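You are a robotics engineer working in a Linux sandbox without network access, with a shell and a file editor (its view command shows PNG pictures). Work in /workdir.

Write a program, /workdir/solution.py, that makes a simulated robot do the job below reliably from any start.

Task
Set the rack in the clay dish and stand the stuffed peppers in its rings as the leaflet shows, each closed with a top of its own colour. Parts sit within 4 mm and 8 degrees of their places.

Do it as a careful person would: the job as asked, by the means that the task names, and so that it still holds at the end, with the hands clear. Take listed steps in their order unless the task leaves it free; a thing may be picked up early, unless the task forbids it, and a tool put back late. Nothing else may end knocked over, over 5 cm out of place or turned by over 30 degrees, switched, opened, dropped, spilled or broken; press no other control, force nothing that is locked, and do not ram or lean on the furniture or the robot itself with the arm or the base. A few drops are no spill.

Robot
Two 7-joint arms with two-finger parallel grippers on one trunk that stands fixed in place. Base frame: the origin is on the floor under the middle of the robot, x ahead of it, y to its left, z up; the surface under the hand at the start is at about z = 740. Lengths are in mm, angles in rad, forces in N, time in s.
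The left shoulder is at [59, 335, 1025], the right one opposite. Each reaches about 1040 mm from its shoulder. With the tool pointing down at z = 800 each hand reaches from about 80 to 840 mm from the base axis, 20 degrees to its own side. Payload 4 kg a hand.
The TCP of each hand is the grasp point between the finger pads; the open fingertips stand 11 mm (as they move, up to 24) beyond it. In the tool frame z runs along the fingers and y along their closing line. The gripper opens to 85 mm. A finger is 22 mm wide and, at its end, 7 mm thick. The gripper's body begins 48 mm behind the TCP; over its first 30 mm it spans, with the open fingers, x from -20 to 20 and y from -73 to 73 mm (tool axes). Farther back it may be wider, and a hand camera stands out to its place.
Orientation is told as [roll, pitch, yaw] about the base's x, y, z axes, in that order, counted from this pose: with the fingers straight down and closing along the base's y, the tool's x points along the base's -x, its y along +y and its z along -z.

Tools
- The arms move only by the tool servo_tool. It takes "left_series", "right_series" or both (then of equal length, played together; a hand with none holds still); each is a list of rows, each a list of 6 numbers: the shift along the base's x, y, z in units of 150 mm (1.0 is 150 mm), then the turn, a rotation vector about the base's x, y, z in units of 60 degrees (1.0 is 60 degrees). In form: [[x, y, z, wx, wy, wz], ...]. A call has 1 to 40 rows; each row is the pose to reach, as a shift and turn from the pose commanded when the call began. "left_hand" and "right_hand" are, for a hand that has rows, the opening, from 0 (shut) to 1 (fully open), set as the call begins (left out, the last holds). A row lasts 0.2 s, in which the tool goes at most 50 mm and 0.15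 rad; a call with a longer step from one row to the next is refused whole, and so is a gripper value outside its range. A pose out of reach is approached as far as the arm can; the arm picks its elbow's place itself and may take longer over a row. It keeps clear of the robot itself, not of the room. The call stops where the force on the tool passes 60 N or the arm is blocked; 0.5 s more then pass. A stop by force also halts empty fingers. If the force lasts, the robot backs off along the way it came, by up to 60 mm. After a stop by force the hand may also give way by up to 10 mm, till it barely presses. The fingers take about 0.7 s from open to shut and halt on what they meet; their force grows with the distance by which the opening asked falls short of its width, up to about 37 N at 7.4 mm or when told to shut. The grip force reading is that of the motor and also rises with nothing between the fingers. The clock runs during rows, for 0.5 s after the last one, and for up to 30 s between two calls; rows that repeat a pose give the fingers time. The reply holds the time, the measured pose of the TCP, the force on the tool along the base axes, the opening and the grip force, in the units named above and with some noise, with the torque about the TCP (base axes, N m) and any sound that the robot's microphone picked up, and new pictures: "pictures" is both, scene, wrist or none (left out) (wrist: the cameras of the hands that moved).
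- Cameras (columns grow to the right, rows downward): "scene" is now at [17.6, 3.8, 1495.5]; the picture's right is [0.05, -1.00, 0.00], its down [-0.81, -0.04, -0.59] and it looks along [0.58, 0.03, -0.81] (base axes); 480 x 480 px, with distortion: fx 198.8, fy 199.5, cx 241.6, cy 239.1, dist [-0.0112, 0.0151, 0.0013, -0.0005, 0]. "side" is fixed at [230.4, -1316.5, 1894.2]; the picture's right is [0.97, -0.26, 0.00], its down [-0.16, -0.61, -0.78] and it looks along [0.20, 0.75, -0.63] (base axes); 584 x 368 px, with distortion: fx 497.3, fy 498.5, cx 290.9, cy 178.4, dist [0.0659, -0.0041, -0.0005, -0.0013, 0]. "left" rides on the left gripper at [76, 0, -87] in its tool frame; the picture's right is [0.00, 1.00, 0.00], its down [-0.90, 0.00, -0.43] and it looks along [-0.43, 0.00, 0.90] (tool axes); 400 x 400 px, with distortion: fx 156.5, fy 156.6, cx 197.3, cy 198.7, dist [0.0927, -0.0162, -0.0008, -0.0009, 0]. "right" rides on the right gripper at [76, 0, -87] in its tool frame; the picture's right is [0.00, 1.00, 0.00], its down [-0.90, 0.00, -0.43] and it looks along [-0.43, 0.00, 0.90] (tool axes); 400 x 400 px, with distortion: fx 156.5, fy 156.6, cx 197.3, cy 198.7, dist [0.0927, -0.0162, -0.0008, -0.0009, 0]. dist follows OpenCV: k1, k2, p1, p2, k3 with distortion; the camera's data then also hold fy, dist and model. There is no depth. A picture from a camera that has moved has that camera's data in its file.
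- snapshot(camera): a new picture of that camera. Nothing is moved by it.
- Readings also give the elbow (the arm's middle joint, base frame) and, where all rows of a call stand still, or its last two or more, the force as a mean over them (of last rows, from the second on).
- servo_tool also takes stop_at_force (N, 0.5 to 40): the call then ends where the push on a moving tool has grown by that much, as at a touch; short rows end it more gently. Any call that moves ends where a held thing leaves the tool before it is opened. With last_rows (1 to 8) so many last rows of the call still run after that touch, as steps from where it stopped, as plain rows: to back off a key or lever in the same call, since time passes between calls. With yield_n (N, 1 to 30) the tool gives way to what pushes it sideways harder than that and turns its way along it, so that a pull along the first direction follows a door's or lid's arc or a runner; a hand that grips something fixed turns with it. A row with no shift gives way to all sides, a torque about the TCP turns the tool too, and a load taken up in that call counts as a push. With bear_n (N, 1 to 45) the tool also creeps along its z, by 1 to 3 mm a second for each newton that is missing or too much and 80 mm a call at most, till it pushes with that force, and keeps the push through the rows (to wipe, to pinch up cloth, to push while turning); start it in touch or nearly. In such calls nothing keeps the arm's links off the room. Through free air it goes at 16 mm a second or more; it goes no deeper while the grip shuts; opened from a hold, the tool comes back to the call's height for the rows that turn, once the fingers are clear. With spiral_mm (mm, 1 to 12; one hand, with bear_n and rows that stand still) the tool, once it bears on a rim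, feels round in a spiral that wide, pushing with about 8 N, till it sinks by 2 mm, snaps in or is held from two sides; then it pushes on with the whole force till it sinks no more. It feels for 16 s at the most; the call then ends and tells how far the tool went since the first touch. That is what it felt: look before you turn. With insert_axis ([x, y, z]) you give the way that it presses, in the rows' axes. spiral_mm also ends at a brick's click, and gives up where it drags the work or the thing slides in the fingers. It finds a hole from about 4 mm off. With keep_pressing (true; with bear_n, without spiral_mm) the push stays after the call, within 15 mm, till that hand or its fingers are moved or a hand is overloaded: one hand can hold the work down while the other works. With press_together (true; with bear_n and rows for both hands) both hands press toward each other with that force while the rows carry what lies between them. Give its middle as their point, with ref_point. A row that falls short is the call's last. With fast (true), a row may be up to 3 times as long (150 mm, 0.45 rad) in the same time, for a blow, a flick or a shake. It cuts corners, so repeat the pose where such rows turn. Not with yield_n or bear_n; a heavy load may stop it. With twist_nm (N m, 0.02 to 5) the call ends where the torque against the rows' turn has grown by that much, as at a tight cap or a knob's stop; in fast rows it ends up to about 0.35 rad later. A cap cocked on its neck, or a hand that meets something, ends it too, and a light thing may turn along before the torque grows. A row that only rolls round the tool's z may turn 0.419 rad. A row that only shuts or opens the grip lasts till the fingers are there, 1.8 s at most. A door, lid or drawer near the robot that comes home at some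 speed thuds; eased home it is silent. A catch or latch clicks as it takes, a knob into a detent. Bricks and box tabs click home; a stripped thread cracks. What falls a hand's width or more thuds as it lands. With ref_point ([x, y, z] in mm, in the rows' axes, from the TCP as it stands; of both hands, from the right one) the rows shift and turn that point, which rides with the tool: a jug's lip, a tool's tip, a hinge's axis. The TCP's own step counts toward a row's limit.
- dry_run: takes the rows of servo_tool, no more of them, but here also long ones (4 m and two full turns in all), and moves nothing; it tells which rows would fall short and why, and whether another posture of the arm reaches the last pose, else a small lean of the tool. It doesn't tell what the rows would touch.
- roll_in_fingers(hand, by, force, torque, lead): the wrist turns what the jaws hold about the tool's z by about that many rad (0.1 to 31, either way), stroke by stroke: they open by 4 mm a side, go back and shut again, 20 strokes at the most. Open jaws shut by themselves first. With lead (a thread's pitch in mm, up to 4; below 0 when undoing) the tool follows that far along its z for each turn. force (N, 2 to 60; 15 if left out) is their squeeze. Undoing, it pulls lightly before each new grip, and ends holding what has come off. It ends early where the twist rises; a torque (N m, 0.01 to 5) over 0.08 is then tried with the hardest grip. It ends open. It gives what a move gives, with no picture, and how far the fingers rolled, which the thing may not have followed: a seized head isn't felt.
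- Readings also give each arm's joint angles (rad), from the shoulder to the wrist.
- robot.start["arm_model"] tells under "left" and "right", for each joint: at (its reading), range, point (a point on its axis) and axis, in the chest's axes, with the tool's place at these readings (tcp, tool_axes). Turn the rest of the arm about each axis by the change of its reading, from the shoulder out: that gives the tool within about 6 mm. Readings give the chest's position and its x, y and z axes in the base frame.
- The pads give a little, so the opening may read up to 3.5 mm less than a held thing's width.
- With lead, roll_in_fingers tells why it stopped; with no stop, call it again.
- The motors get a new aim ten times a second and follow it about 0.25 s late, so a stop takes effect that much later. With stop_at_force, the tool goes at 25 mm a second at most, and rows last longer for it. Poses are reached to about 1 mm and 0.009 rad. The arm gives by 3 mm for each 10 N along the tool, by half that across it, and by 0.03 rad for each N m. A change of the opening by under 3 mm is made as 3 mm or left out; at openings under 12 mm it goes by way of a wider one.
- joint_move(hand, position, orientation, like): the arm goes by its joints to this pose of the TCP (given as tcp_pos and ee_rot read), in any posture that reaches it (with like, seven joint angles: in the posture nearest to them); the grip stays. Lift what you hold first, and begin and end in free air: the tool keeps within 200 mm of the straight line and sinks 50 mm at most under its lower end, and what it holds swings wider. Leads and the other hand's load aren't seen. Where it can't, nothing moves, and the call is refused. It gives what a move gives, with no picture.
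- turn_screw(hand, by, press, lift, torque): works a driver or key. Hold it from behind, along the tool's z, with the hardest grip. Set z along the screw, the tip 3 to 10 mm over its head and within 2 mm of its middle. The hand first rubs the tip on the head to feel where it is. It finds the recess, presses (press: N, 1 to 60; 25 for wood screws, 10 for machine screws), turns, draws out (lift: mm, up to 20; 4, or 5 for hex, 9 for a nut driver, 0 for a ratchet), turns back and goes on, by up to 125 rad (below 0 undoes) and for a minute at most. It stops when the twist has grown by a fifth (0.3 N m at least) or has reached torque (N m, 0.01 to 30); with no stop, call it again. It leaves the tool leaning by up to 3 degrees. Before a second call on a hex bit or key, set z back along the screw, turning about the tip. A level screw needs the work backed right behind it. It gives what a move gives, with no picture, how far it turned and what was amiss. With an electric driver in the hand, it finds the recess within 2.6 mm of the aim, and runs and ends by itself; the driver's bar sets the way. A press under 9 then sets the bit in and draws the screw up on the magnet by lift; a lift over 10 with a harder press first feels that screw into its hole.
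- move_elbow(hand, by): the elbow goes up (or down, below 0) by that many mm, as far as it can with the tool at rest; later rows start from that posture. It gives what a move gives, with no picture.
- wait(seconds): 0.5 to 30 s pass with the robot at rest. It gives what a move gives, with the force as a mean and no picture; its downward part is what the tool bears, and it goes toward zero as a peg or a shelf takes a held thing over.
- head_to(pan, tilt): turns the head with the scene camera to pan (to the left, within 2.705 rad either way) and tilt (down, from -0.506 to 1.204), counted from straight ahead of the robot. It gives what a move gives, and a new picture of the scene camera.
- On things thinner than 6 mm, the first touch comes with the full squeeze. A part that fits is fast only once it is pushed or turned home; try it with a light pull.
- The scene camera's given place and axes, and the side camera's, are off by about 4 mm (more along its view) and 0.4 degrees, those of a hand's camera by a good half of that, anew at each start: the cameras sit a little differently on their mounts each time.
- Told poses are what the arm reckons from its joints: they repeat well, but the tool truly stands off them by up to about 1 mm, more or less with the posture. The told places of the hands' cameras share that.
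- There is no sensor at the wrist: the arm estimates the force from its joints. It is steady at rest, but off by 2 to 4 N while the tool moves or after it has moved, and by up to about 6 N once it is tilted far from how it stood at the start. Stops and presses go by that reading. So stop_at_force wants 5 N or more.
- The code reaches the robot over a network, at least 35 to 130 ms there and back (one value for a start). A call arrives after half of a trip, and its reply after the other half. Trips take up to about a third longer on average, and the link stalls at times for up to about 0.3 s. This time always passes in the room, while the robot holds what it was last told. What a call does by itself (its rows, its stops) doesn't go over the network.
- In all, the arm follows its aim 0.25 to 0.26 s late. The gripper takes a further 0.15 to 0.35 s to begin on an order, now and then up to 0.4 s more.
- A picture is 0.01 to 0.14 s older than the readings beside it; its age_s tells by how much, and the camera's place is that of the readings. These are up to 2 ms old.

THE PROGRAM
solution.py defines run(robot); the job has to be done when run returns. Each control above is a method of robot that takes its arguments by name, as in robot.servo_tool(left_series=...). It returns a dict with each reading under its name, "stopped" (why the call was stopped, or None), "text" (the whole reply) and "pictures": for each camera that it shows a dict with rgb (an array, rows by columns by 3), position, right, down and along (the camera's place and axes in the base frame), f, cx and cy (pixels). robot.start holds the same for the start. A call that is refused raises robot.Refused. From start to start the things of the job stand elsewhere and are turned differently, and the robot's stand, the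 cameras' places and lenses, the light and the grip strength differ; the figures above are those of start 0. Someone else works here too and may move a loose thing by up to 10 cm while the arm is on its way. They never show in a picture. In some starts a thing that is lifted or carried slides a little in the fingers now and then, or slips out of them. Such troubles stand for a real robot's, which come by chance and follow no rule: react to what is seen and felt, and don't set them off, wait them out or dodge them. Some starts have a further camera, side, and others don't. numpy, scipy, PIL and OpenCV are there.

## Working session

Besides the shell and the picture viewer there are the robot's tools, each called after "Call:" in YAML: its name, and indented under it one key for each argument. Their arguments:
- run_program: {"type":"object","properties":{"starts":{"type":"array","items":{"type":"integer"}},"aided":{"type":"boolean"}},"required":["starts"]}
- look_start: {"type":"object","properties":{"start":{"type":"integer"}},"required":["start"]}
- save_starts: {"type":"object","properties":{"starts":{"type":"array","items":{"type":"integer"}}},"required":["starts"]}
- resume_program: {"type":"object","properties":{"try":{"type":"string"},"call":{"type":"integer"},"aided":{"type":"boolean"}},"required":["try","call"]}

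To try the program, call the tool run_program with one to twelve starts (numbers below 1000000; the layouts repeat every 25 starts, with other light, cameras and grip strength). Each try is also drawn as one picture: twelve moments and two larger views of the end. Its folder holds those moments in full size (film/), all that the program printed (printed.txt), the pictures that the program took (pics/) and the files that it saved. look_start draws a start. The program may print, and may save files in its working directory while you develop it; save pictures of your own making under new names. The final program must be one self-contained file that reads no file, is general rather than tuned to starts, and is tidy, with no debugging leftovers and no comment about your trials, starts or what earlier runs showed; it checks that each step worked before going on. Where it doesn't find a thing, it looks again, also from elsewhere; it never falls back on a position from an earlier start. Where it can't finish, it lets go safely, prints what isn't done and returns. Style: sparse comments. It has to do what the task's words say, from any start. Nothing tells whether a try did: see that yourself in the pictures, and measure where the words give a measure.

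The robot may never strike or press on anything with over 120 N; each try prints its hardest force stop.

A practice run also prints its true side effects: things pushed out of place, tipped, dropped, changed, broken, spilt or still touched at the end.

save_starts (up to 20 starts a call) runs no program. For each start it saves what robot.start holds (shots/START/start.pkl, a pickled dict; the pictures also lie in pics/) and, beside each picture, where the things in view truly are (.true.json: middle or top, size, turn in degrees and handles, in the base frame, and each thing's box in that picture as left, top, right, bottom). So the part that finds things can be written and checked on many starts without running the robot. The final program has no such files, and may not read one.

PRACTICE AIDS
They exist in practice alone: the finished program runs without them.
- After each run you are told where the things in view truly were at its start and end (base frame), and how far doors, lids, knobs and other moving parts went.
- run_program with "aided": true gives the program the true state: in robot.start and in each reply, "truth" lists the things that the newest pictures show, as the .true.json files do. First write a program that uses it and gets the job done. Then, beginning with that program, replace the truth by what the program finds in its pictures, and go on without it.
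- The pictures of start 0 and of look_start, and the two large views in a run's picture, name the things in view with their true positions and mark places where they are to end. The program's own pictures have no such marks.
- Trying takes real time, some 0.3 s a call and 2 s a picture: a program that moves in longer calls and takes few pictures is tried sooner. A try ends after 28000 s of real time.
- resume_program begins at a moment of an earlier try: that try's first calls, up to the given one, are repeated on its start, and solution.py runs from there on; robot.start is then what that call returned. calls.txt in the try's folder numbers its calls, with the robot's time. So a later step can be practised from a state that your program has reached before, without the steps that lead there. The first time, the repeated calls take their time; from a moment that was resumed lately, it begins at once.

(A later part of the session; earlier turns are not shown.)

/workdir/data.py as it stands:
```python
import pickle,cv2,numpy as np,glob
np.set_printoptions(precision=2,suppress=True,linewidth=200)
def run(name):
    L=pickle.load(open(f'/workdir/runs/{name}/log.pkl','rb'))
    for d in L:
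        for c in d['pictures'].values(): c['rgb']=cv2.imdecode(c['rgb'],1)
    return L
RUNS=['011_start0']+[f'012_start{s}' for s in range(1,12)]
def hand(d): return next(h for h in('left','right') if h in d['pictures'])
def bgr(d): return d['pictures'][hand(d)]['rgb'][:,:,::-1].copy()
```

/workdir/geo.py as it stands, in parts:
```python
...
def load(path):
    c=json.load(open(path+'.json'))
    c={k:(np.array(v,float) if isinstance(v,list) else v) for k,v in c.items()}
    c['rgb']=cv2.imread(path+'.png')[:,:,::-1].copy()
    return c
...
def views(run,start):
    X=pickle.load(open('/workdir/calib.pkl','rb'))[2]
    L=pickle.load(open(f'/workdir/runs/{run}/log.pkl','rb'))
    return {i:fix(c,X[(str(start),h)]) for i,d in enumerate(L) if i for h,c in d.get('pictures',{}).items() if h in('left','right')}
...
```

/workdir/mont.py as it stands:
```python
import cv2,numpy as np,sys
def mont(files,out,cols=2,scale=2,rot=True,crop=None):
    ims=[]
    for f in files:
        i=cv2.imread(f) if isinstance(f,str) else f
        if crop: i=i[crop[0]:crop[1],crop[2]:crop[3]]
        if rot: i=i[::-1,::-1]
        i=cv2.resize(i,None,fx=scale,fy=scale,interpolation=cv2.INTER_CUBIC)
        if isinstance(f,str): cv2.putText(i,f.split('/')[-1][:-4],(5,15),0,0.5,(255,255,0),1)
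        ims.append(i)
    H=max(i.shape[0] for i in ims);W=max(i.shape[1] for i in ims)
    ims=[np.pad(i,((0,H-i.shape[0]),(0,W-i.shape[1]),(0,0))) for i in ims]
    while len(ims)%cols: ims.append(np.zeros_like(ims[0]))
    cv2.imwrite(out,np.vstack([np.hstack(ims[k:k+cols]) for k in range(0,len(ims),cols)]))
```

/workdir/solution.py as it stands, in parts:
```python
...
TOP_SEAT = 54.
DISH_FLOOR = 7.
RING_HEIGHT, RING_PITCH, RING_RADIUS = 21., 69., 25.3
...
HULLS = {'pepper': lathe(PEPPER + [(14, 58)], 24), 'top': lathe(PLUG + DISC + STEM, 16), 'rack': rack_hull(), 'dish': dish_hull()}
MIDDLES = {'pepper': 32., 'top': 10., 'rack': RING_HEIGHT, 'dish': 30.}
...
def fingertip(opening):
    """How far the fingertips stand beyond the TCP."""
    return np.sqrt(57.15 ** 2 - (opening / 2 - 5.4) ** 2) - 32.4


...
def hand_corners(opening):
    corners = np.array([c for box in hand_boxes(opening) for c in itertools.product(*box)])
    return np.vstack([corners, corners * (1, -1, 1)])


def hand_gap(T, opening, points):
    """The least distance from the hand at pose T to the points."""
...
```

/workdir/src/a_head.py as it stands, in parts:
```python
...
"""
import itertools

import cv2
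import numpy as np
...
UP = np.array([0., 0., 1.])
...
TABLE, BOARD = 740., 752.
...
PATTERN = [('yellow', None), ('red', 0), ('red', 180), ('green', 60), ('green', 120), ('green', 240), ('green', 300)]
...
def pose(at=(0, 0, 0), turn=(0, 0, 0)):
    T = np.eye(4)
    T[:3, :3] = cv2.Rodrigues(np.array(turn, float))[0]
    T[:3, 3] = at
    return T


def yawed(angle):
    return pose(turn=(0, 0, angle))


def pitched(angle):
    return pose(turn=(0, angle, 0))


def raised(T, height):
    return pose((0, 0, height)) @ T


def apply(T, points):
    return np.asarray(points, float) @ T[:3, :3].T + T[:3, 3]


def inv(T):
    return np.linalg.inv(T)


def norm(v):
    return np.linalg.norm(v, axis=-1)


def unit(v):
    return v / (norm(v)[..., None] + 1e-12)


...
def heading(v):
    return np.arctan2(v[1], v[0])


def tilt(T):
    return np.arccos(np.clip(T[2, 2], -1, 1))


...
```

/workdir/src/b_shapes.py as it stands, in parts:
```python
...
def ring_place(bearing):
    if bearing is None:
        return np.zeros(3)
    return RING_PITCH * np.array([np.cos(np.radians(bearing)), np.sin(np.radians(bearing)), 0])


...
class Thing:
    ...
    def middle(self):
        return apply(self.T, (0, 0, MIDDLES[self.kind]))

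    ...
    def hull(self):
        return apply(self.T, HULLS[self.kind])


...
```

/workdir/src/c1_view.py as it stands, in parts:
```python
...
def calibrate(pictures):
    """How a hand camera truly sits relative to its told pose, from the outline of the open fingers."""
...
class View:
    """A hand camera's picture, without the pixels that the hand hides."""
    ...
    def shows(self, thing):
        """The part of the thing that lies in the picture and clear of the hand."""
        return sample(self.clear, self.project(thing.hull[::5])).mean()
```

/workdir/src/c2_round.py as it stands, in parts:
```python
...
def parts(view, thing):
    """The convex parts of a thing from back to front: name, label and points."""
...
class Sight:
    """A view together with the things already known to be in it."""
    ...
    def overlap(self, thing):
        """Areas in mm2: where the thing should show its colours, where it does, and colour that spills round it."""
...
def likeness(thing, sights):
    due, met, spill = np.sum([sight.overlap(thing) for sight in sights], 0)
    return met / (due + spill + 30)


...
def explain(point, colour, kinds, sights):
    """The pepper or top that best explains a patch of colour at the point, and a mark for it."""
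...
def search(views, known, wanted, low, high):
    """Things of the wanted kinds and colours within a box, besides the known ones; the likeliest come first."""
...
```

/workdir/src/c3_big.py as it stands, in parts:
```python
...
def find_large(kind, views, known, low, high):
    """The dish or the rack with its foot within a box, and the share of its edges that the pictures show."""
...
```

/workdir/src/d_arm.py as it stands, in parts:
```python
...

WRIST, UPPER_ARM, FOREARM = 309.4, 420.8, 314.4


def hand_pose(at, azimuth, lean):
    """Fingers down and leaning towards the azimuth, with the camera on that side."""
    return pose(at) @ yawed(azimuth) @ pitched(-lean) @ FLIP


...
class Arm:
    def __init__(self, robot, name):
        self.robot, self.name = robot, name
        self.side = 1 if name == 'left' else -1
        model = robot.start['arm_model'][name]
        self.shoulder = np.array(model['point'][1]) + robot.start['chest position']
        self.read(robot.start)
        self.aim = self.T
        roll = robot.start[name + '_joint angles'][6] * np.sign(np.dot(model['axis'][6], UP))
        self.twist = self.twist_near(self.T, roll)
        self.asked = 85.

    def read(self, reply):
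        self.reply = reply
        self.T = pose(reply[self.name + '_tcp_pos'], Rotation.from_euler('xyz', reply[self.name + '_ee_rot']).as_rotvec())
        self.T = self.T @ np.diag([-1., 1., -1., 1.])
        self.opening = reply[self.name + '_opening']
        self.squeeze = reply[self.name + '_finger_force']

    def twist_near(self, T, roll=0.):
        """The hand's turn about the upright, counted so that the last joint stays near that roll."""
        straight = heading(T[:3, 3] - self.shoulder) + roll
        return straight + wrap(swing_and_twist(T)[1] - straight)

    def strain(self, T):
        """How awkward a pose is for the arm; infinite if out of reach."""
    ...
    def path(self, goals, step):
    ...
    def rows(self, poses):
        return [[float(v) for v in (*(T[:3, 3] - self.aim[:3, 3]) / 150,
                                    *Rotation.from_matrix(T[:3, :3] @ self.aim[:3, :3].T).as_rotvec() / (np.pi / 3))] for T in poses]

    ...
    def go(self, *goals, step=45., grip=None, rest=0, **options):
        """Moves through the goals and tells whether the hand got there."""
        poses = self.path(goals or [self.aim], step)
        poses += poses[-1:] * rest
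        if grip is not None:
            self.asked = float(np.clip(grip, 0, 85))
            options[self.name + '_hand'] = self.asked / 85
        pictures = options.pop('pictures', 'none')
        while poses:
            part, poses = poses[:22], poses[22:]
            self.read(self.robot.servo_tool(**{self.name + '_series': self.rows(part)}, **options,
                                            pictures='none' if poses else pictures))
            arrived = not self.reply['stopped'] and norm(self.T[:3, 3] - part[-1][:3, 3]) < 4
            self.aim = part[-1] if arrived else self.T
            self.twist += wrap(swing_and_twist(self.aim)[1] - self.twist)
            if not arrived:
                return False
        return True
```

```bash
cd /workdir && cat > src/c4_scene.py <<'E'


# ---------------------------------------------------------------- what is where

NEEDED = Counter((kind, colour) for kind in ('pepper', 'top') for colour, _ in PATTERN)

# How far a thing may be off its believed pose: sideways, in height, in tilt and in turn.
LOOSE, STANDING, HELD = (8, 8, .15, .1), (4, .4, .003, .1), (2.5, 4, .05, .05)


class Scene:
    """The believed poses of the dish, the rack, the peppers and the tops."""

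    def __init__(self):
        self.dish = self.rack = None
        self.parts = []
        self.spots = []
        self.phantoms = []

    @property
    def things(self):
        return [thing for thing in (self.dish, self.rack) if thing] + self.parts

    def missing(self):
        return NEEDED - Counter((part.kind, part.colour) for part in self.parts)

    def forget(self, thing):
        self.parts = [part for part in self.parts if part is not thing]
        if thing is self.rack:
            self.rack = None

    def cloud(self, start, end, reach, but=None):
        """Surface points of the things that lie near a stretch, seen from above."""
        points = np.vstack([np.empty((0, 3))] + [thing.hull for thing in self.things if thing is not but])
        way, off = (end - start)[:2], (points - start)[:, :2]
        return points[norm(off - np.outer((off @ way / (way @ way + 1e-6)).clip(0, 1), way)) < reach]

    def ceiling(self, start, end, but=None):
        return self.cloud(start, end, 170, but)[:, 2].max(initial=BOARD + 40)

    def rack_place(self):
        return raised(self.dish.T, DISH_FLOOR)

    def ring(self, k):
        return self.rack.T @ pose(ring_place(PATTERN[k][1]))

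    def rack_seated(self):
        local = inv(self.rack_place()) @ self.rack.T
        return norm(local[:2, 3]) < 7 and local[2, 3] < 3 and tilt(local) < .035

    def sitting(self, kind, colour, place, lean):
        for part in self.parts:
            if (part.kind, part.colour) == (kind, colour) and tilt(inv(place) @ part.T) < lean:
                off = part.middle - apply(place, (0, 0, MIDDLES[kind]))
                if norm(off[:2]) < 6.5 and abs(off[2]) < 7:
                    return part

    def pepper_in(self, k):
        return self.sitting('pepper', PATTERN[k][0], self.ring(k), .25)

    def top_on(self, k):
        pepper = self.pepper_in(k)
        return pepper and self.sitting('top', pepper.colour, raised(pepper.T, TOP_SEAT), .15)

    def seated(self):
        rings = range(len(PATTERN)) if self.rack and self.rack_seated() else []
        return [part for k in rings for part in (self.pepper_in(k), self.top_on(k)) if part]

    def in_dish(self, thing):
        return (abs(apply(inv(self.dish.T), thing.middle)[:2]) < (122, 110)).all()

    def sights(self, thing, views):
        others = [other for other in self.things if other is not thing]
        near = sorted((view for view in views if view.shows(thing) > .35), key=lambda view: norm(view.eye - thing.middle))
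        return [Sight(view, others) for view in near[:4]]

    def track(self, thing, views, spread, limit=8.):
        """Refits a thing; False if the views do not show it within the limit of where it was believed to be."""
        trial, sights = Thing(thing.kind, thing.colour, thing.T), self.sights(thing, views)
        if not sights:
            return False
        mark = fit(trial, sights, (6, 4, 3, 2), spread)
        if thing.colour in COLOURS:
            mark = .4 * mark + .6 * likeness(trial, sights)
        if mark < .52 or norm((trial.middle - thing.middle) * (1, 1, .5)) > limit:
            return False
        thing.T = trial.T
        return True

    def gone(self, part, views):
        due, met, _ = np.sum([np.zeros(3)] + [sight.overlap(part) for sight in self.sights(part, views)], 0)
        return due > 150 and met < .4 * due

    def measure(self, part, views):
        """Finds a pepper's or top's pose afresh from close views."""
        sights = self.sights(part, views)
        mark, found = explain(part.middle, part.colour, [part.kind], sights) if len(sights) > 1 else (0, None)
        if mark > .6:
            part.T = found.T
        return mark > .6

    def follow_dish(self, views):
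        """Brings the dish up to date; if it was moved, what it holds has gone along."""
        before = self.dish and self.dish.T
        if self.dish and self.track(self.dish, views, STANDING if before[2, 3] < BOARD + 1 > before[2, 3] - 2 else LOOSE):
            return True
        support, found = find_large('dish', views, [], (450, -450, TABLE), (920, 650, BOARD))
        if support < .6:
            return False
        if tilt(found.T) < .06 and abs(found.T[2, 3] - BOARD) < 8:
            found.T = pose((*found.middle[:2], BOARD)) @ yawed(heading(found.T[:3, 0]))
            self.track(found, views, STANDING)
        if self.dish:
            found.T = found.T @ yawed(np.pi * (found.T[:3, 0] @ before[:3, 0] < 0))
            for thing in [thing for thing in self.things[1:] if self.in_dish(thing)]:
                thing.T = found.T @ inv(before) @ thing.T
        self.dish = found
        return True

    def update(self, views, least):
        """Drops what is no longer in its place and searches for all that is missing."""
        self.parts = [part for part in self.parts if (self.dish and self.in_dish(part)) or not self.gone(part, views)]
        if not self.follow_dish(views):
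            return
        self.parts = [part for part in self.parts if not self.gone(part, views)]
        if not self.rack or not (self.seated() or self.track(self.rack, views, LOOSE)):
            support, found = find_large('rack', views, self.parts, (400, -450, TABLE), (950, 650, BOARD + 30))
            self.rack = found if support > .6 else None
        high = BOARD + (95 if any(self.in_dish(part) for part in self.parts) else 45)
        for mark, part in search(views, self.things, set(self.missing()), (300, -680, TABLE + 8), (980, 720, high)):
            doubtful = mark < .66 and any(norm(part.middle - phantom) < 25 for phantom in self.phantoms)
            if mark > least and not doubtful and (part.kind, part.colour) in self.missing():
                self.parts.append(part)

    def note_spot(self, thing):
        """Remembers a place where something has stood flat."""
        level = min(TABLE, BOARD, key=lambda z: abs(z - thing.T[2, 3]))
        if thing.kind != 'top' and tilt(thing.T) < .12 and abs(level - thing.T[2, 3]) < 5 and not self.in_dish(thing):
            self.spots.append(np.array([*thing.middle[:2], level]))

    def free_spots(self, part):
        """Places where the part may be set aside, with a cost for each: the less sure and the farther, the higher."""
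        foot = np.array([*part.middle[:2], min(TABLE, BOARD, key=lambda z: abs(z - part.hull[:, 2].min()))])
        spots = [(0, spot) for spot in self.spots] + [(3, foot)] * (not self.in_dish(part))
        free = [(doubt + norm(spot - foot) / 200 + norm(spot - self.dish.middle) / 200, spot) for doubt, spot in spots
                if not len(self.cloud(spot, spot, 42, part))]
        return sorted(free, key=lambda pair: pair[0])[:4]
E
python - <<'E'
p='/workdir/src/c4_scene.py';s=open(p).read()
s=s.replace("STANDING if before[2, 3] < BOARD + 1 > before[2, 3] - 2 else LOOSE","STANDING if tilt(before) < .01 else LOOSE")
open(p,'w').write(s)
p='/workdir/src/a_head.py';s=open(p).read()
s=s.replace("import itertools\n","import itertools\nfrom collections import Counter, namedtuple\n")
open(p,'w').write(s)
E
sed -n 1,12p src/a_head.py; python - <<'E'
import pickle
for s in (0,10,36):
    d=pickle.load(open(f'/workdir/shots/{s}/start.pkl','rb'))
    for h in('left','right'):
        print(s,h,d[h+'_joint angles'],d[h+'_tcp_pos'],d[h+'_ee_rot'])
print(d['arm_model']['left']['range'])
E
grep -h -m3 "survey" runs/011_start0/log.txt; python - <<'E'
import sys;sys.path.insert(0,'/workdir')
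from dev import *
L=run(RUNS[0])
for i in(1,2,4,5): h=hand(L[i]);print(L[i][h+'_joint angles'],L[i][h+'_ee_rot'],L[i][h+'_elbow'])
E
```

```text
"""Sets the wire rack in the clay dish, stands the stuffed peppers in its rings and closes them with their tops.

Lengths are in mm, angles in rad. A pose is a 4 x 4 matrix in the base frame.
"""
import itertools
from collections import Counter, namedtuple

import cv2
import numpy as np
from scipy.ndimage import map_coordinates
from scipy.optimize import least_squares
from scipy.spatial.transform import Rotation
0 left [-0.187, 0.414, -0.586, 1.552, 0.236, 1.248, 2.705] [490.1, 234.8, 1003.6] [-0.002, 0.0, 0.0]
0 right [-0.546, 0.368, -1.267, 1.503, 0.351, 1.527, 2.426] [412.0, -203.0, 1098.6] [0.0, 0.0, 0.0]
10 left [-0.035, 0.347, -0.738, 1.349, 0.229, 1.531, 2.461] [438.3, 137.5, 1101.8] [-0.004, 0.0, -0.002]
10 right [2.094, -0.621, 1.445, 1.662, 0.616, 1.569, 2.463] [430.8, -330.7, 1064.4] [0.0, 0.0, 0.0]
36 left [2.391, -0.831, 1.438, 1.627, 0.824, 1.63, 2.19] [469.8, 273.1, 1027.0] [0.0, 0.0, 0.0]
36 right [-0.386, 0.412, 0.401, 1.367, -0.159, 1.395, -2.356] [438.9, -613.9, 1043.9] [0.0, 0.0, 0.0]
[[-3.05433, 3.05433], [-2.19911, 2.19911], [-3.05433, 3.05433], [0.03491, 2.53073], [-3.05433, 3.05433], [-2.04204, 2.04204], [-3.05433, 3.05433]]
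l survey t 6.4 err [0.5 0.  0.3] op 85.2 0.0 F [-0.7, -1.6, -0.8]  
l survey t 8.1 err [ 0.2  0.2 -0.1] op 85.2 0.3 F [-1.2, -0.2, -2.6]  
l survey t 9.7 err [-0.6 -0.4  0.4] op 85.2 0.1 F [-0.5, -2.8, -1.7]  
[0.168, 0.192, -0.023, 1.803, 0.024, 1.049, -0.202] [0.002, 0.098, -3.14] [140.1, 321.9, 1438.0]
[0.295, 0.435, 0.019, 1.553, 0.169, 0.728, -0.382] [0.0, 0.449, -3.14] [231.1, 284.0, 1406.1]
[-0.216, 0.227, -0.494, 1.792, 0.148, 1.056, -0.325] [-0.004, 0.099, -3.14] [148.1, -355.9, 1435.9]
[0.016, 0.466, -0.396, 1.548, 0.464, 0.773, -0.607] [0.0, 0.45, -3.14] [247.0, -333.1, 1401.9]
```

```bash
cd /workdir && python - <<'E'
p='src/c4_scene.py';s=open(p).read()
s=s.replace('''HELD = (8, 8, .15, .1), (4, .4, .003, .1), (2.5, 4, .05, .05)
''','''HELD = (8, 8, .15, .1), (4, .3, .002, .1), (2.5, 4, .03, .05)

# A thing whose measured tilt and height are within these of a level surface stands flat on it.
FLAT = {'dish': (.06, 8), 'rack': (.025, 2.5), 'pepper': (.18, 6), 'top': (.12, 5)}
''')
s=s.replace("norm(local[:2, 3]) < 7 and","norm(local[:2, 3]) < 12 and")
s=s.replace('''    def track(self, thing, views, spread, limit=8.):''','''    def track(self, thing, views, spread=None, limit=8.):''')
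s=s.replace('''        mark = fit(trial, sights, (6, 4, 3, 2), spread)''','''        mark = fit(trial, sights, (6, 4, 3, 2), spread or (STANDING if tilt(thing.T) < .01 else LOOSE))''')
old=s[s.index("    def measure(self"):s.index("    def update(self")]
new='''    def level(self, thing, views):
        """Refits a thing as standing flat, if it seems to."""
        floors = [self.rack_place()[2, 3]] if thing.kind != 'dish' and self.in_dish(thing) else [TABLE, BOARD]
        floor = min(floors, key=lambda z: abs(z - thing.T[2, 3]))
        if tilt(thing.T) < FLAT[thing.kind][0] and abs(floor - thing.T[2, 3]) < FLAT[thing.kind][1]:
            thing.T = pose((*thing.middle[:2], floor)) @ yawed(heading(thing.T[:3, 0]))
            self.track(thing, views)

    def measure(self, thing, views):
        """Finds a thing's pose afresh from close views; False if it is not there."""
        if thing is self.dish:
            return self.follow_dish(views)
        if thing is self.rack:
            found = self.track(thing, views, LOOSE, 15)
        else:
            mark, best = explain(thing.middle, thing.colour, [thing.kind], self.sights(thing, views))
            found = mark > .6
            thing.T = best.T if found else thing.T
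        if found:
            self.level(thing, views)
        return found

    def follow_dish(self, views):
        """Brings the dish up to date; if it was moved, what it holds has gone along."""
        if self.dish and self.track(self.dish, views):
            return True
        support, found = find_large('dish', views, [], (450, -450, TABLE), (920, 650, BOARD))
        if support < .6:
            return False
        self.level(found, views)
        if self.dish:
            found.T = found.T @ yawed(np.pi * (found.T[:3, 0] @ self.dish.T[:3, 0] < 0))
            for thing in [thing for thing in self.things[1:] if self.in_dish(thing)]:
                thing.T = found.T @ inv(self.dish.T) @ thing.T
        self.dish = found
        return True

'''
s=s.replace(old,new)
s=s.replace('''        self.parts = [part for part in self.parts if (self.dish and self.in_dish(part)) or not self.gone(part, views)]
''','')
open(p,'w').write(s)

p='src/d_arm.py';s=open(p).read()
s=s.replace('''        self.asked = 85.

''','''        self.correction = np.eye(4)

''')
s=s.replace('''            self.asked = float(np.clip(grip, 0, 85))
            options[self.name + '_hand'] = self.asked / 85
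        pictures = options.pop('pictures', 'none')
''','''            options[self.name + '_hand'] = grip / 85
''')
s=s.replace('''            self.read(self.robot.servo_tool(**{self.name + '_series': self.rows(part)}, **options,
                                            pictures='none' if poses else pictures))
''','''            self.read(self.robot.servo_tool(**{self.name + '_series': self.rows(part)}, **options))
''')
s=s.rstrip()+'''

    def home(self):
        """Goes to a high pose in the arm's easiest posture."""
        goal = hand_pose((450, 260 * self.side, 1000), 0, .1)
        try:
            self.read(self.robot.joint_move(hand=self.name, position=goal[:3, 3].tolist(), orientation=[0, .1, np.pi], like=EASY))
            self.aim, self.twist = self.T, self.twist_near(self.T)
        except self.robot.Refused:
            self.go(goal)

    def picture(self):
        return self.robot.snapshot(camera=self.name)['pictures'][self.name]

    def look(self):
        return View(self.picture(), self.correction, self.opening)

    def holds(self, grip):
        return self.opening > grip.ask + .5 and self.squeeze > 2.5
'''
s=s.replace("WRIST, UPPER_ARM, FOREARM = 309.4, 420.8, 314.4\n","WRIST, UPPER_ARM, FOREARM = 309.4, 420.8, 314.4\nEASY = [0, .2, 0, 1.8, 0, 1.05, 0]\n")
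open(p,'w').write(s)
E
cat > src/e_plan.py <<'E'


# ---------------------------------------------------------------- planning

# Height of the grasp on the thing, reach of the fingertips past it, width there, and the openings to come, hold and let go.
Grip = namedtuple('Grip', 'height over width wide ask free')
SHOULDER, WAIST = Grip(47, 12, 47.5, 66, 43, 58), Grip(35, 8, 45, 66, 40.5, 58)
BY_STEM, BY_RIM = Grip(28, 7.5, 9.6, 36, 7, 25), Grip(8, 6, 40, 58, 36, 52)
SPOKE = Grip(RING_HEIGHT, 12, 26.4, 50, 18, 50)

Plan = namedtuple('Plan', 'cost arm grip spin hold')

# Tilts at which a part may be let go: a pepper stands or lies, a top rights itself.
RESTS = {'pepper': (0, 1.45, -1.45), 'top': (0, .35, -.35, .7, -.7)}

# The leaflet leans back from about this line on the table.
LEAFLET_X = 860.


def holds(thing):
    """Ways to hold a thing: cost, grip and the hand's pose in the thing's frame."""
    def hold(grip, at, azimuth, lean):
        return hand_pose(at + grip.height * UP, azimuth, lean) @ pose((0, 0, grip.over - fingertip(grip.width)))

    if thing.kind == 'rack':
        return [(6 * lean ** 2, SPOKE, hold(SPOKE, ring_place(bearing) / 2, np.radians(bearing + side), lean))
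                for bearing in (0, 60, 120) for side in (-90, 90) for lean in (0, .15, .3, .4)]
    usual, other = (SHOULDER, WAIST) if thing.kind == 'pepper' else (BY_STEM, BY_RIM)
    leans = np.arange(-20, 20) * .16
    ways = [(4 * (lean - .48) ** 2, usual, lean) for lean in leans if -.05 - tilt(thing.T) < lean < .85]
    if tilt(thing.T) > 1:
        ways += [(5, other, lean) for lean in leans]
    return [(cost, grip, hold(grip, 0, 0, lean)) for cost, grip, lean in ways if grip is not BY_STEM or lean > -.85]


def spins(thing):
    """Turns about its own axis that leave a thing looking the same."""
    count = 2 if thing.kind == 'rack' else 24
    return [yawed(2 * np.pi * k / count) for k in range(count)]


def hover(T, distance):
    """The pose from which the open fingers come straight down round the thing."""
    return pose(distance * unit(UP - T[:3, 1] * T[2, 1])) @ T


def leaflet_cost(corners):
    return (max((corners[:, 0] - LEAFLET_X - corners[:, 2] + TABLE).max() + 15, 0) / 20) ** 2


class Planner:
    def __init__(self, scene):
        self.scene = scene
        self.failed = []

    def cost(self, arm, T, grip, opening, cloud, ground):
        """How poor a pose of the hand is for gripping or letting go."""
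        lean = np.arccos(np.clip(-T[2, 2], -1, 1))
        if lean > 1.05:
            return np.inf
        corners = hand_corners(grip.width)
        heights = apply(T, corners)[:, 2] - ground
        body = heights[corners[:, 2] < -40].min()
        cost = max(arm.strain(T), arm.strain(raised(T, 80))) if heights.min() > 1.5 and body > 12 else np.inf
        gap = min(hand_gap(hover(T, h), opening, cloud) for h in (0, 18, 40)) if cost < np.inf else 0
        if gap < 1.5:
            return np.inf
        cost += (max(9 - gap, 0) / 3) ** 2 + (max(35 - body, 0) / 12) ** 2 + (max(lean - .7, 0) / .2) ** 2 + 8 * T[2, 1] ** 2
        cost += sum(6 for F in self.failed if norm(F[:3, 3] - T[:3, 3]) < 25 and np.trace(F[:3, :3].T @ T[:3, :3]) > 2.75)
        return cost + leaflet_cost(apply(T, corners))

    def sites(self, thing, goal, grip, hold, tilted):
        """Where the thing can be let go: cost, the place and the thing's attitude there."""
        if goal:
            return [(0, goal(), np.eye(4))]
        found = []
        for rest in RESTS.get(thing.kind, ()):
            low = apply(pitched(rest), HULLS[thing.kind])[:, 2].min()
            drop = max(low + 3 - apply(pitched(rest) @ hold, hand_corners(grip.width))[:, 2].min(), 0)
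            if drop < 10 and (rest == 0 or abs(rest) < tilted - .8):
                attitude = pose(-apply(pitched(rest), (0, 0, MIDDLES[thing.kind])) * (1, 1, 0) + (drop - low) * UP) @ pitched(rest)
                found += [(cost + (drop / 4) ** 2 + 6 * rest ** 2, pose(spot), attitude) for cost, spot in self.scene.free_spots(thing)]
        return found

    def placing(self, arm, thing, goal, grip, hold, tilted):
        """The best way to set a held thing down: cost, the place and the thing's pose on it."""
        options = [(np.inf, None, None)]
        for cost, place, attitude in sorted(self.sites(thing, goal, grip, hold, tilted), key=lambda site: site[0]):
            if cost < options[0][0]:
                cloud = self.scene.cloud(place[:3, 3], place[:3, 3], 200, thing)
                options += [(cost + self.cost(arm, place @ spin @ attitude @ hold, grip, grip.free, cloud, place[2, 3]), place, spin @ attitude)
                            for spin in spins(thing)]
                options.sort(key=lambda option: option[0])
        return options[0]

    def plan(self, arms, thing, goal):
        """The best way to take a thing to its goal, or to a free spot if it has none; the first arm is preferred."""
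        cloud, ground = self.scene.cloud(thing.middle, thing.middle, 200, thing), max(thing.hull[:, 2].min(), TABLE)
        if thing.kind == 'rack':
            cloud = np.vstack([cloud, thing.hull[HULLS['rack'][:, 2] > RING_HEIGHT + 5]])
        picks = []
        for (rank, arm), (cost, grip, hold) in itertools.product(enumerate(arms), holds(thing)):
            picks.append(min((Plan(rank + cost + self.cost(arm, thing.T @ spin @ hold, grip, grip.wide, cloud, ground), arm, grip, spin, hold)
                              for spin in spins(thing)), key=lambda plan: plan.cost))
        best = Plan(np.inf, *[None] * 4)
        for pick in sorted(picks, key=lambda plan: plan.cost):
            if pick.cost < best.cost:
                cost = pick.cost + self.placing(pick.arm, thing, goal, pick.grip, pick.hold, tilt(thing.T))[0]
                best = min(best, pick._replace(cost=cost), key=lambda plan: plan.cost)
        return best

    def vantages(self, arm, thing, count):
        """Hand poses from which the camera sees the thing slantwise and from well separated sides."""
        middle = thing.middle
        rise = self.scene.ceiling(middle, middle) + (140 if thing.colour in COLOURS else 190) - middle[2]
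        cloud = self.scene.cloud(middle, middle, 120, thing) - middle
        options = []
        for bearing, slant in itertools.product(np.arange(12) * np.pi / 6, (.8, .4)):
            way = np.array([slant * np.cos(bearing), slant * np.sin(bearing), 1])
            hidden = (norm(np.cross(cloud, unit(way)))[cloud @ way > 15] < 14).sum()
            base = min(hidden / 4, 4) + 1.5 * ((slant < .6) == (thing.colour in COLOURS))
            for turn, lean in itertools.product((-1.2, -.6, 0, .6, 1.2), (.1, .45, .8)):
                T = hand_pose((0, 0, 0), heading(middle - arm.shoulder) + turn, lean)
                T[:3, 3] = middle + rise * way - apply(T, MOUNT[:3, 3])
                x, y, z = apply(inv(T @ MOUNT), middle)
                off = np.hypot(x / .8, (y + .4 * z) / .4) / max(z, 1)
                if off < 1:
                    options.append((base + off ** 2 + arm.strain(T) + leaflet_cost(apply(T, hand_corners(85))), bearing, T))
        chosen = []
        for _ in range(count):
            best = min(options, key=lambda option: option[0] + sum(12 * max(np.cos(option[1] - b), 0) ** 2 for _, b, _ in chosen),
                       default=(np.inf,))
            chosen += [best] * bool(best[0] < np.inf)
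        return sorted((T for _, _, T in chosen), key=lambda T: norm(T[:3, 3] - arm.aim[:3, 3]))
E
cat > src/f_job.py <<'E'


# ---------------------------------------------------------------- the job

# Places of the left hand (x, y, lean) for a look over the table, and for a second look if something is not found.
STATIONS = [(450, 260, .1), (640, 200, .45), (620, 400, .45)]
MORE_STATIONS = [(330, 120, 0), (330, 420, 0), (520, 540, .3), (740, 380, .6), (720, 90, .6)]
ATTEMPTS = 8

Load = namedtuple('Load', 'thing grip hold origin')


class Setback(Exception):
    """A step did not go as planned."""


class Job:
    def __init__(self, robot):
        self.robot = robot
        self.arms = [Arm(robot, 'left'), Arm(robot, 'right')]
        self.scene = Scene()
        self.planner = Planner(self.scene)
        self.arm = self.load = None
        self.attempts = Counter()

    # moving

    def use(self, arm):
        """Makes this the working arm; the other one gets out of its way."""
        if self.arm not in (None, arm):
            self.across(hand_pose((430, 480 * self.arm.side, 1000), .3 * self.arm.side, .1))
        self.arm = arm

    def go(self, *goals, **options):
        if not self.arm.go(*goals, **options):
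            self.planner.failed += goals[-1:]
            raise Setback(f'the {self.arm.name} arm did not get there')

    def across(self, goal, **options):
        """Goes to the goal at a height where the hand and its load clear everything on the way."""
        arm, start, thing = self.arm, self.arm.aim, self.load and self.load.thing
        points = np.vstack([hand_corners(min(arm.opening, 45))] + ([apply(inv(self.load.hold), HULLS[thing.kind])] if thing else []))
        depth = max((points @ -T[2, :3]).max() for T in [start] + arm.path([goal], 100))
        level = self.scene.ceiling(start[:3, 3], goal[:3, 3], thing) + 14 + depth
        if start[2, 3] < level - 3:
            self.go(raised(start, level - start[2, 3]), step=30)
        if goal[2, 3] < level - 3:
            self.go(raised(goal, level - goal[2, 3]))
        self.go(goal, step=30 if goal[2, 3] < level - 3 else 45, **options)

    def feel_to(self, goal, force, step):
        """Moves until the hand touches something; returns how far it then is from the goal."""
        self.arm.go(goal, step=step, stop_at_force=force)
        return norm(self.arm.T[:3, 3] - goal[:3, 3])

    # looking

    def wake(self):
        """Brings both arms into an easy posture, finds how their cameras sit and takes a first look round."""
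        views = []
        for arm in self.arms:
            arm.home()
        for arm in self.arms:
            self.use(arm)
            pictures = [self.robot.start['pictures'][arm.name]]
            for x, y, lean in STATIONS:
                arm.go(hand_pose((x, y * arm.side, 1000), 0, lean), grip=85)
                pictures.append(arm.picture())
            arm.correction = calibrate(pictures[1:])
            views += [View(picture, arm.correction, 85) for picture in pictures]
        self.survey(views)

    def tour(self, stations):
        views = []
        for arm in sorted(self.arms, key=lambda arm: arm is not self.arm):
            self.use(arm)
            for x, y, lean in stations:
                arm.go(hand_pose((x, y * arm.side, 1000), 0, lean), grip=85)
                views.append(arm.look())
            if self.scene.dish and len(self.scene.cloud(self.scene.dish.middle, self.scene.dish.middle, 90)):
                views += self.look_at(self.scene.dish)
                arm.go(raised(arm.aim, max(1000 - arm.aim[2, 3], 0)))
        return views

    def survey(self, views=None):
        """Looks for whatever is not known, from further places if need be."""
        scene = self.scene
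        if not views:
            self.arm.go(raised(self.arm.aim, max(1000 - self.arm.aim[2, 3], 0)))
            views = self.tour(STATIONS)
        scene.update(views, .62)
        if not (scene.dish and scene.rack) or scene.missing():
            scene.update(views + self.tour(MORE_STATIONS), .52)

    def look_at(self, thing, count=2):
        views = []
        for T in self.planner.vantages(self.arm, thing, count):
            self.across(T)
            views.append(self.arm.look())
        return views

    def inspect(self, thing, views=()):
        """Measures a thing from close by and makes sure that its neighbours are where they were."""
        scene = self.scene
        views = list(views) + self.look_at(thing)
        if not scene.measure(thing, views):
            scene.phantoms.append(thing.middle)
            self.lose(thing, 'is not where it was')
        for part in scene.parts:
            if part is not thing and norm(part.middle - thing.middle) < 130 and not scene.in_dish(part) and scene.gone(part, views):
                self.lose(part, 'is not where it was')
        return views

    def lose(self, thing, why):
        self.scene.forget(thing)
        raise Setback(f'the {thing} {why}')

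    def check_load(self, view=None):
        """Makes sure that the load is still held; returns the hand's pose in its frame, as measured in the view."""
        thing, grip, hold, _ = self.load
        if not self.arm.holds(grip):
            self.load = None
            self.lose(thing, 'is not in the fingers')
        pivot = pose((0, 0, fingertip(grip.width) - grip.over))
        for swing in (0, .25, -.25, .5, -.5, .8, -.8):
            thing.T = self.arm.T @ pivot @ pitched(swing) @ inv(hold @ pivot)
            if not view or self.scene.track(thing, [view], LOOSE if thing.kind == 'rack' else HELD, 12):
                return inv(thing.T) @ self.arm.T
        thing.T = self.arm.T @ inv(hold)
        raise Setback(f'the {thing} is not held as it should be')

    # handling

    def pick(self, thing, plan, views):
        arm, grip, scene = self.arm, plan.grip, self.scene
        thing.T = thing.T @ plan.spin
        self.across(hover(thing.T @ plan.hold, 65), grip=grip.wide, rest=2)
        view = arm.look()
        if not (scene.still_there(thing, view, 7) and scene.track(thing, views + [view])):
            self.lose(thing, 'has moved')
        goal = thing.T @ plan.hold
        self.go(hover(goal, 55))
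        if self.feel_to(goal, 8, 5) > 7:
            self.planner.failed.append(goal)
            raise Setback(f'something is in the way of the {thing}')
        if not scene.still_there(thing, arm.look(), 6):
            self.lose(thing, 'has moved')
        if grip is BY_STEM:
            arm.go(grip=16, rest=3)
        arm.go(grip=grip.ask, rest=5)
        scene.note_spot(thing)
        hold = inv(thing.T) @ arm.T
        if thing.kind != 'rack':
            hold = hold @ pose((0, apply(inv(hold), grip.height * UP)[1], 0))
        self.load = Load(thing, grip, hold, arm.T)
        if not arm.holds(grip):
            self.planner.failed.append(goal)
        self.check_load()
        self.go(raised(arm.aim, scene.ceiling(thing.middle, thing.middle, thing) + 14 - thing.hull[:, 2].min()), step=25)
        return self.check_load(arm.look())

    def put(self, goal, hold, tilted):
        """Sets the load down at its goal, or at a free spot if it has none."""
        arm, scene, (thing, grip, _, _) = self.arm, self.scene, self.load
        cost, place, local = self.planner.placing(arm, thing, goal, grip, hold, tilted)
        if cost == np.inf:
            raise Setback(f'there is no way to set the {thing} down')
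        for last in (False, False, True):
            if goal:
                hand = goal() @ local @ hold
                back = 0 if thing.kind == 'rack' else 75
                height = scene.ceiling(hand[:3, 3], hand[:3, 3], thing) + (60 if thing.kind == 'rack' else 15) - place[2, 3]
                self.across(pose(height * UP - back * unit(hand[:3, 0] * (1, 1, 0))) @ hand)
                self.check_load()
                view = arm.look()
                hold = self.check_load(view)
                if not scene.confirm_place(thing, goal(), view):
                    raise Setback(f'the place for the {thing} is not as it was')
                place = goal()
            hand = place @ local @ hold
            self.across(raised(hand, {'rack': 48, 'pepper': 38, 'top': 20}[thing.kind]))
            self.check_load()
            self.feel_to(raised(hand, 9), 6, 5)
            if not arm.reply['stopped']:
                self.feel_to(raised(hand, -2.5), 5, 2.5)
            self.check_load()
            short = arm.T[2, 3] - hand[2, 3]
            if short < (3 if goal else 14) or last and short < 9:
                break
            if last or not goal:
                self.planner.failed.append(hand)
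                raise Setback(f'the {thing} does not go down into its place')
        thing.T = place @ local
        self.let_go()

    def let_go(self):
        arm, grip = self.arm, self.load.grip
        self.load = None
        arm.go(raised(arm.aim, arm.T[2, 3] - arm.aim[2, 3]), grip=grip.free, rest=4)
        self.go(hover(arm.aim, 30), raised(hover(arm.aim, 30), 60), step=20)

    def transfer(self, thing, goal, depth=0):
        """Takes a thing to its goal. If it has none or lies too badly for that, it is stood on a free spot."""
        scene = self.scene
        middle = thing.middle[1] if thing.kind == 'rack' or not goal else (2 * thing.middle[1] + goal()[1, 3]) / 3
        self.use(self.arm if abs(middle) < 120 else self.arms[int(middle < 0)])
        if thing.kind == 'rack':
            self.inspect(scene.dish)
        views, tilted = self.inspect(thing), tilt(thing.T)
        arms = sorted(self.arms, key=lambda arm: arm is not self.arm)
        plan = self.planner.plan(arms, thing, goal)
        if goal and plan.cost > 25:
            aside = self.planner.plan(arms, thing, None)
            if aside.cost < plan.cost - 10:
                plan, goal = aside, None
        if plan.cost == np.inf:
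            return self.make_room(thing, depth)
        self.use(plan.arm)
        self.put(goal, self.pick(thing, plan, views), tilted)
        view = self.arm.look()
        if thing.kind == 'pepper' and goal:
            if not scene.track(thing, [view], limit=6):
                self.lose(thing, 'does not stand in its ring')
        else:
            self.inspect(thing, [view])

    def make_room(self, thing, depth):
        """Moves the nearest part away from a thing that cannot be gripped; a top goes before its pepper."""
        near = [part for part in self.scene.parts if part is not thing and norm((part.middle - thing.middle)[:2]) < 130]
        if not near or depth > 1:
            raise Setback(f'the {thing} cannot be reached')
        self.transfer(min(near, key=lambda part: norm((part.middle - thing.middle)[:2]) - part.middle[2] / 5), None, depth + 1)

    def recover(self):
        """Sets a load back where it came from and brings the open hand up."""
        arm = self.arm
        if self.load:
            thing, grip, _, origin = self.load
            if arm.holds(grip):
                try:
                    self.across(raised(origin, 20))
                except Setback:
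                    pass
                self.feel_to(raised(arm.aim, origin[2, 3] - 2 - arm.aim[2, 3]), 5, 3)
            self.scene.forget(thing)
            self.load = None
            arm.go(grip=grip.free, rest=4)
        if not arm.go(raised(arm.aim, max(980 - arm.aim[2, 3], 0)), step=25) or not arm.go(hand_pose((450, 260 * arm.side, 1000), 0, .1)):
            arm.home()

    # deciding

    def open_steps(self):
        """What is still to be done, in the leaflet's order: a name, the kind and colour needed, and the place for it."""
        scene = self.scene
        if not (scene.dish and scene.rack and scene.rack_seated()):
            return [('set the rack in the dish', ('rack', 'wire'), scene.dish and scene.rack_place)]
        rings = [(k, colour) for k, (colour, _) in enumerate(PATTERN)]
        return ([(f'stand a {colour} pepper in ring {k + 1}', ('pepper', colour), partial(scene.pepper_place, k))
                 for k, colour in rings if not scene.pepper_in(k)] +
                [(f'close the {colour} pepper in ring {k + 1}', ('top', colour), scene.pepper_in(k) and partial(scene.top_place, scene.pepper_in(k)))
                 for k, colour in rings if not scene.top_on(k)])

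    def step(self):
        """Does the next thing that can be done; False if there is none."""
        scene = self.scene
        if not scene.dish:
            return False
        seated = scene.seated()
        strays = [part for part in scene.parts if scene.in_dish(part) and part not in seated]
        for name, need, goal in self.open_steps():
            fitting = [thing for thing in scene.things if (thing.kind, thing.colour) == need and thing not in seated]
            if not (goal and fitting) or self.attempts[name] >= ATTEMPTS:
                continue
            thing = min(fitting, key=lambda thing: norm(thing.middle - goal()[:3, 3]) + 500 * (tilt(thing.T) > 1) - 2000 * (thing in strays))
            blocking = [stray for stray in strays if stray is not thing and self.attempts[str(stray)] < ATTEMPTS]
            if blocking:
                thing, goal = max(blocking, key=lambda stray: stray.middle[2]), None
            self.attempts[name if goal else str(thing)] += 1
            self.transfer(thing, goal)
            return True
        return False

    def final_check(self):
        """Looks the dish over once more; True if nothing has changed."""
        scene, before = self.scene, len(self.open_steps())
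        if scene.dish:
            scene.update(self.look_at(scene.dish, 3), .62)
        return len(self.open_steps()) == before

    def run(self):
        action = self.wake
        for _ in range(120):
            try:
                if action:
                    action()
                    action = None
                if not self.step() and self.final_check():
                    break
            except (Setback, self.robot.Refused) as setback:
                print(f'Looking again: {setback}.')
                self.recover()
                action = self.survey
        self.use(None)
        for name, _, _ in self.open_steps():
            print(f'Not done: {name}.')


def run(robot):
    Job(robot).run()
E
python - <<'E'
p='/workdir/src/c4_scene.py';s=open(p).read()
s=s.replace('''    def rack_seated(self):''','''    def pepper_place(self, k):
        return self.ring(k)

    def top_place(self, pepper):
        return raised(pepper.T, TOP_SEAT)

    def rack_seated(self):''')
s=s.replace('''    def gone(self, part, views):''','''    def still_there(self, thing, view, limit):
        before = thing.T
        found = self.track(thing, [view], HELD, limit)
        thing.T = before
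        return found

    def confirm_place(self, thing, place, view):
        """Measures the place for a held thing once more; False if it is not as it was."""
        if thing.kind == 'top':
            return self.track(min(self.seated(), key=lambda part: norm(part.middle - place[:3, 3])), [view], limit=5)
        return self.track(self.dish, [view], limit=6) and (thing.kind == 'rack' or self.track(self.rack, [view], limit=5))

    def gone(self, part, views):''')
open(p,'w').write(s)
p='/workdir/src/a_head.py';s=open(p).read()
s=s.replace("namedtuple\n","namedtuple\nfrom functools import partial\n",1)
open(p,'w').write(s)
E
mv src/p1.py p1_old.py
cat > zdev.py <<'E'


# ---- development logging (not part of the final program)
import pickle, time, traceback
_f=open('log.txt','w');LOG=[];TR=[]
def log(*a): _f.write(' '.join(str(np.round(x,1)) if isinstance(x,np.ndarray) else '%.2f'%x if isinstance(x,float) else str(x) for x in a)+'\n');_f.flush()
def tname(th): return {'pepper':f'stuffed {th.colour} pepper','top':f'{th.colour} pepper top','rack':'pepper rack','dish':'clay dish'}[th.kind]
def vs(th):
    c=[t for t in TR if t['name']==tname(th)];m=apply(th.T,(0,0,{'pepper':30,'top':17.5,'rack':38.5,'dish':20}[th.kind]))
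    s=f'{th} at {np.round(m)} tilt {np.degrees(tilt(th.T)):.0f}'
    if not c: return s
    t=min(c,key=lambda t:norm(m-t['centre']));return s+f" err {np.round(m-t['centre'],1)} true tilt {t['tilt']}"
JOB=[None];T0=time.time()
class Spy:
    def __init__(s,r): s.r=r;s.start=r.start;s.Refused=r.Refused;s.n=0;s.keep('start',{},r.start)
    def keep(s,name,kw,reply):
        d={k:v for k,v in reply.items() if k not in('pictures',)}
        d['pictures']={n:{**c,'rgb':cv2.imencode('.png',c['rgb'])[1]} for n,c in reply.get('pictures',{}).items()}
        d['tag']=name;d['n']=s.n;d['kw']={k:v for k,v in kw.items() if 'series' not in k};j=JOB[0]
        if name=='snapshot':
            a=j.arm;d['opening']=a.opening;d['fix']=a.correction;d['T']=a.T;d['belief']=[(t.kind,t.colour,t.T.copy()) for t in j.scene.things]
            TR[:]=reply.get('truth',[])
        LOG.append(d)
    def __getattr__(s,name):
        def call(**kw):
            s.n+=1
            try: reply=getattr(s.r,name)(**kw)
            except s.Refused as e: log('REFUSED',s.n,name,e);raise
            s.keep(name,kw,reply)
            if reply.get('stopped') and 'stop_at_force' not in kw: log('  STOPPED',s.n,name,reply['stopped'])
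            return reply
        return call
def trace(cls,name,fmt):
    f=getattr(cls,name)
    def g(s,*a,**k):
        r=f(s,*a,**k);m=fmt(s,r,*a,**k)
        if m: log(f'[{JOB[0].robot.n}]',name,*m)
        return r
    setattr(cls,name,g)
_fit,_like=fit,likeness;LAST=[0.,0.]
def fit(*a): LAST[0]=float(_fit(*a));return LAST[0]
def likeness(*a): LAST[1]=float(_like(*a));return LAST[1]
trace(Scene,'track',lambda s,r,th,v,*a,**k:(r or 'FAIL',len(v),*LAST,vs(th)))
trace(Scene,'measure',lambda s,r,th,v:(r or 'FAIL',vs(th)))
trace(Scene,'update',lambda s,r,v,l:(len(v),len(s.things),'missing',dict(s.missing()),'real t',time.time()-T0))
trace(Planner,'plan',lambda s,r,a,th,g:(float(r.cost),r.arm and r.arm.name,r.grip and r.grip.height,r.arm and float(np.arccos(-r.hold[2,2])*np.sign(r.hold[0,2])),bool(g)))
trace(Job,'feel_to',lambda s,r,g,*a:(s.arm.T[:3,3]-g[:3,3],s.arm.reply['stopped'] and 'touch',s.arm.reply[s.arm.name+'_wrist_force'],s.arm.opening,s.arm.squeeze))
trace(Arm,'go',lambda s,r,*g,**k:not r and 'stop_at_force' not in k and ('NOT THERE',s.T[:3,3],g and g[-1][:3,3],s.reply['text'][-150:].replace('\n','|')))
_tr=Job.transfer
def _transfer(s,th,goal,depth=0):
    log(f'[{s.robot.n}] ===',th,'goal' if goal else 'aside','t',s.arm.reply['t']);return _tr(s,th,goal,depth)
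Job.transfer=_transfer
_se=Setback.__init__
def _sinit(s,m): log(f'[{JOB[0].robot.n}] !!! SETBACK',m);_se(s,m)
Setback.__init__=_sinit
def run(robot):
    JOB[0]=Job(Spy(robot))
    try: JOB[0].run()
    except Exception: log(traceback.format_exc());raise
    finally: pickle.dump(LOG,open('log.pkl','wb'));log('end real',time.time()-T0)
E
cat > mk.sh <<'E'
#!/bin/bash
cd /workdir; cat src/[a-f]*.py > final.py; if [ "$1" = final ]; then cp final.py solution.py; else cat final.py zdev.py > solution.py; fi; python -m py_compile solution.py; wc -l solution.py
E
chmod +x mk.sh; ./mk.sh; python -m pyflakes final.py 2>&1 | head
```

```text
1416 solution.py
python3.13: No module named pyflakes
```

Call:
run_program:
  starts: [0]
  aided: true

```text
start 0: the program ran to its end; ended at 809 s after 606 calls; force stops 0; side effects: none; picture: runs/013_start0/film.png
truly, at the start (base frame, mm): clay dish middle [650.0, 75.0, 772.0], turned -90.0 degrees; pepper rack middle [733.0, 363.0, 790.0], turned -90.0 degrees; stuffed yellow pepper middle [643.0, -210.0, 782.0], turned -90.0 degrees; yellow pepper top middle [487.0, 380.0, 757.0], turned 39.0 degrees; stuffed red pepper middle [643.0, -125.0, 782.0], turned -53.0 degrees; red pepper top middle [556.0, -391.0, 757.0], turned -173.0 degrees; stuffed red pepper middle [809.0, -326.0, 782.0], turned -112.0 degrees; red pepper top middle [475.0, 190.0, 757.0], turned 27.0 degrees; stuffed green pepper middle [725.0, -125.0, 782.0], turned 21.0 degrees; green pepper top middle [486.0, 106.0, 757.0], turned 126.0 degrees; stuffed green pepper middle [643.0, -295.0, 782.0], turned 58.0 degrees; green pepper top middle [521.0, -223.0, 769.0], turned -163.0 degrees; stuffed green pepper middle [725.0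, -210.0, 782.0], turned 95.0 degrees; green pepper top middle [571.0, 284.0, 769.0], turned -55.0 degrees; stuffed green pepper middle [727.0, -315.0, 782.0], turned -114.0 degrees; green pepper top middle [805.0, -101.0, 769.0], turned 118.0 degrees
truly, at the end (base frame, mm): clay dish middle [650.0, 75.0, 772.0], turned -90.0 degrees; pepper rack middle [651.0, 75.0, 797.0], turned -91.0 degrees; stuffed yellow pepper middle [652.0, 74.0, 789.0], turned -45.0 degrees; yellow pepper top middle [652.0, 71.0, 830.0], turned -56.0 degrees; stuffed red pepper middle [652.0, 142.0, 789.0], turned -94.0 degrees; red pepper top middle [651.0, 5.0, 830.0], turned -94.0 degrees; stuffed red pepper middle [650.0, 6.0, 789.0], turned -24.0 degrees; red pepper top middle [651.0, 141.0, 830.0], turned 40.0 degrees; stuffed green pepper middle [591.0, 111.0, 789.0], turned 8.0 degrees; green pepper top middle [590.0, 109.0, 830.0], turned 99.0 degrees; stuffed green pepper middle [710.0, 39.0, 789.0], turned 54.0 degrees; green pepper top middle [710.0, 108.0, 830.0], turned 171.0 degrees; stuffed green pepper middle [591.0, 41.0, 789.0], turned 112.0 degrees; green pepper top middle [590.0, 40.0, 830.0], turned -120.0 degrees; stuffed green pepper middle [710.0, 107.0, 789.0], turned -87.0 degrees; green pepper top middle [710.0, 38.0, 830.0], turned 131.0 degrees
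Looking again: the green top is not in the fingers.
Looking again: the left arm did not get there.
Looking again: the right arm did not get there.
```

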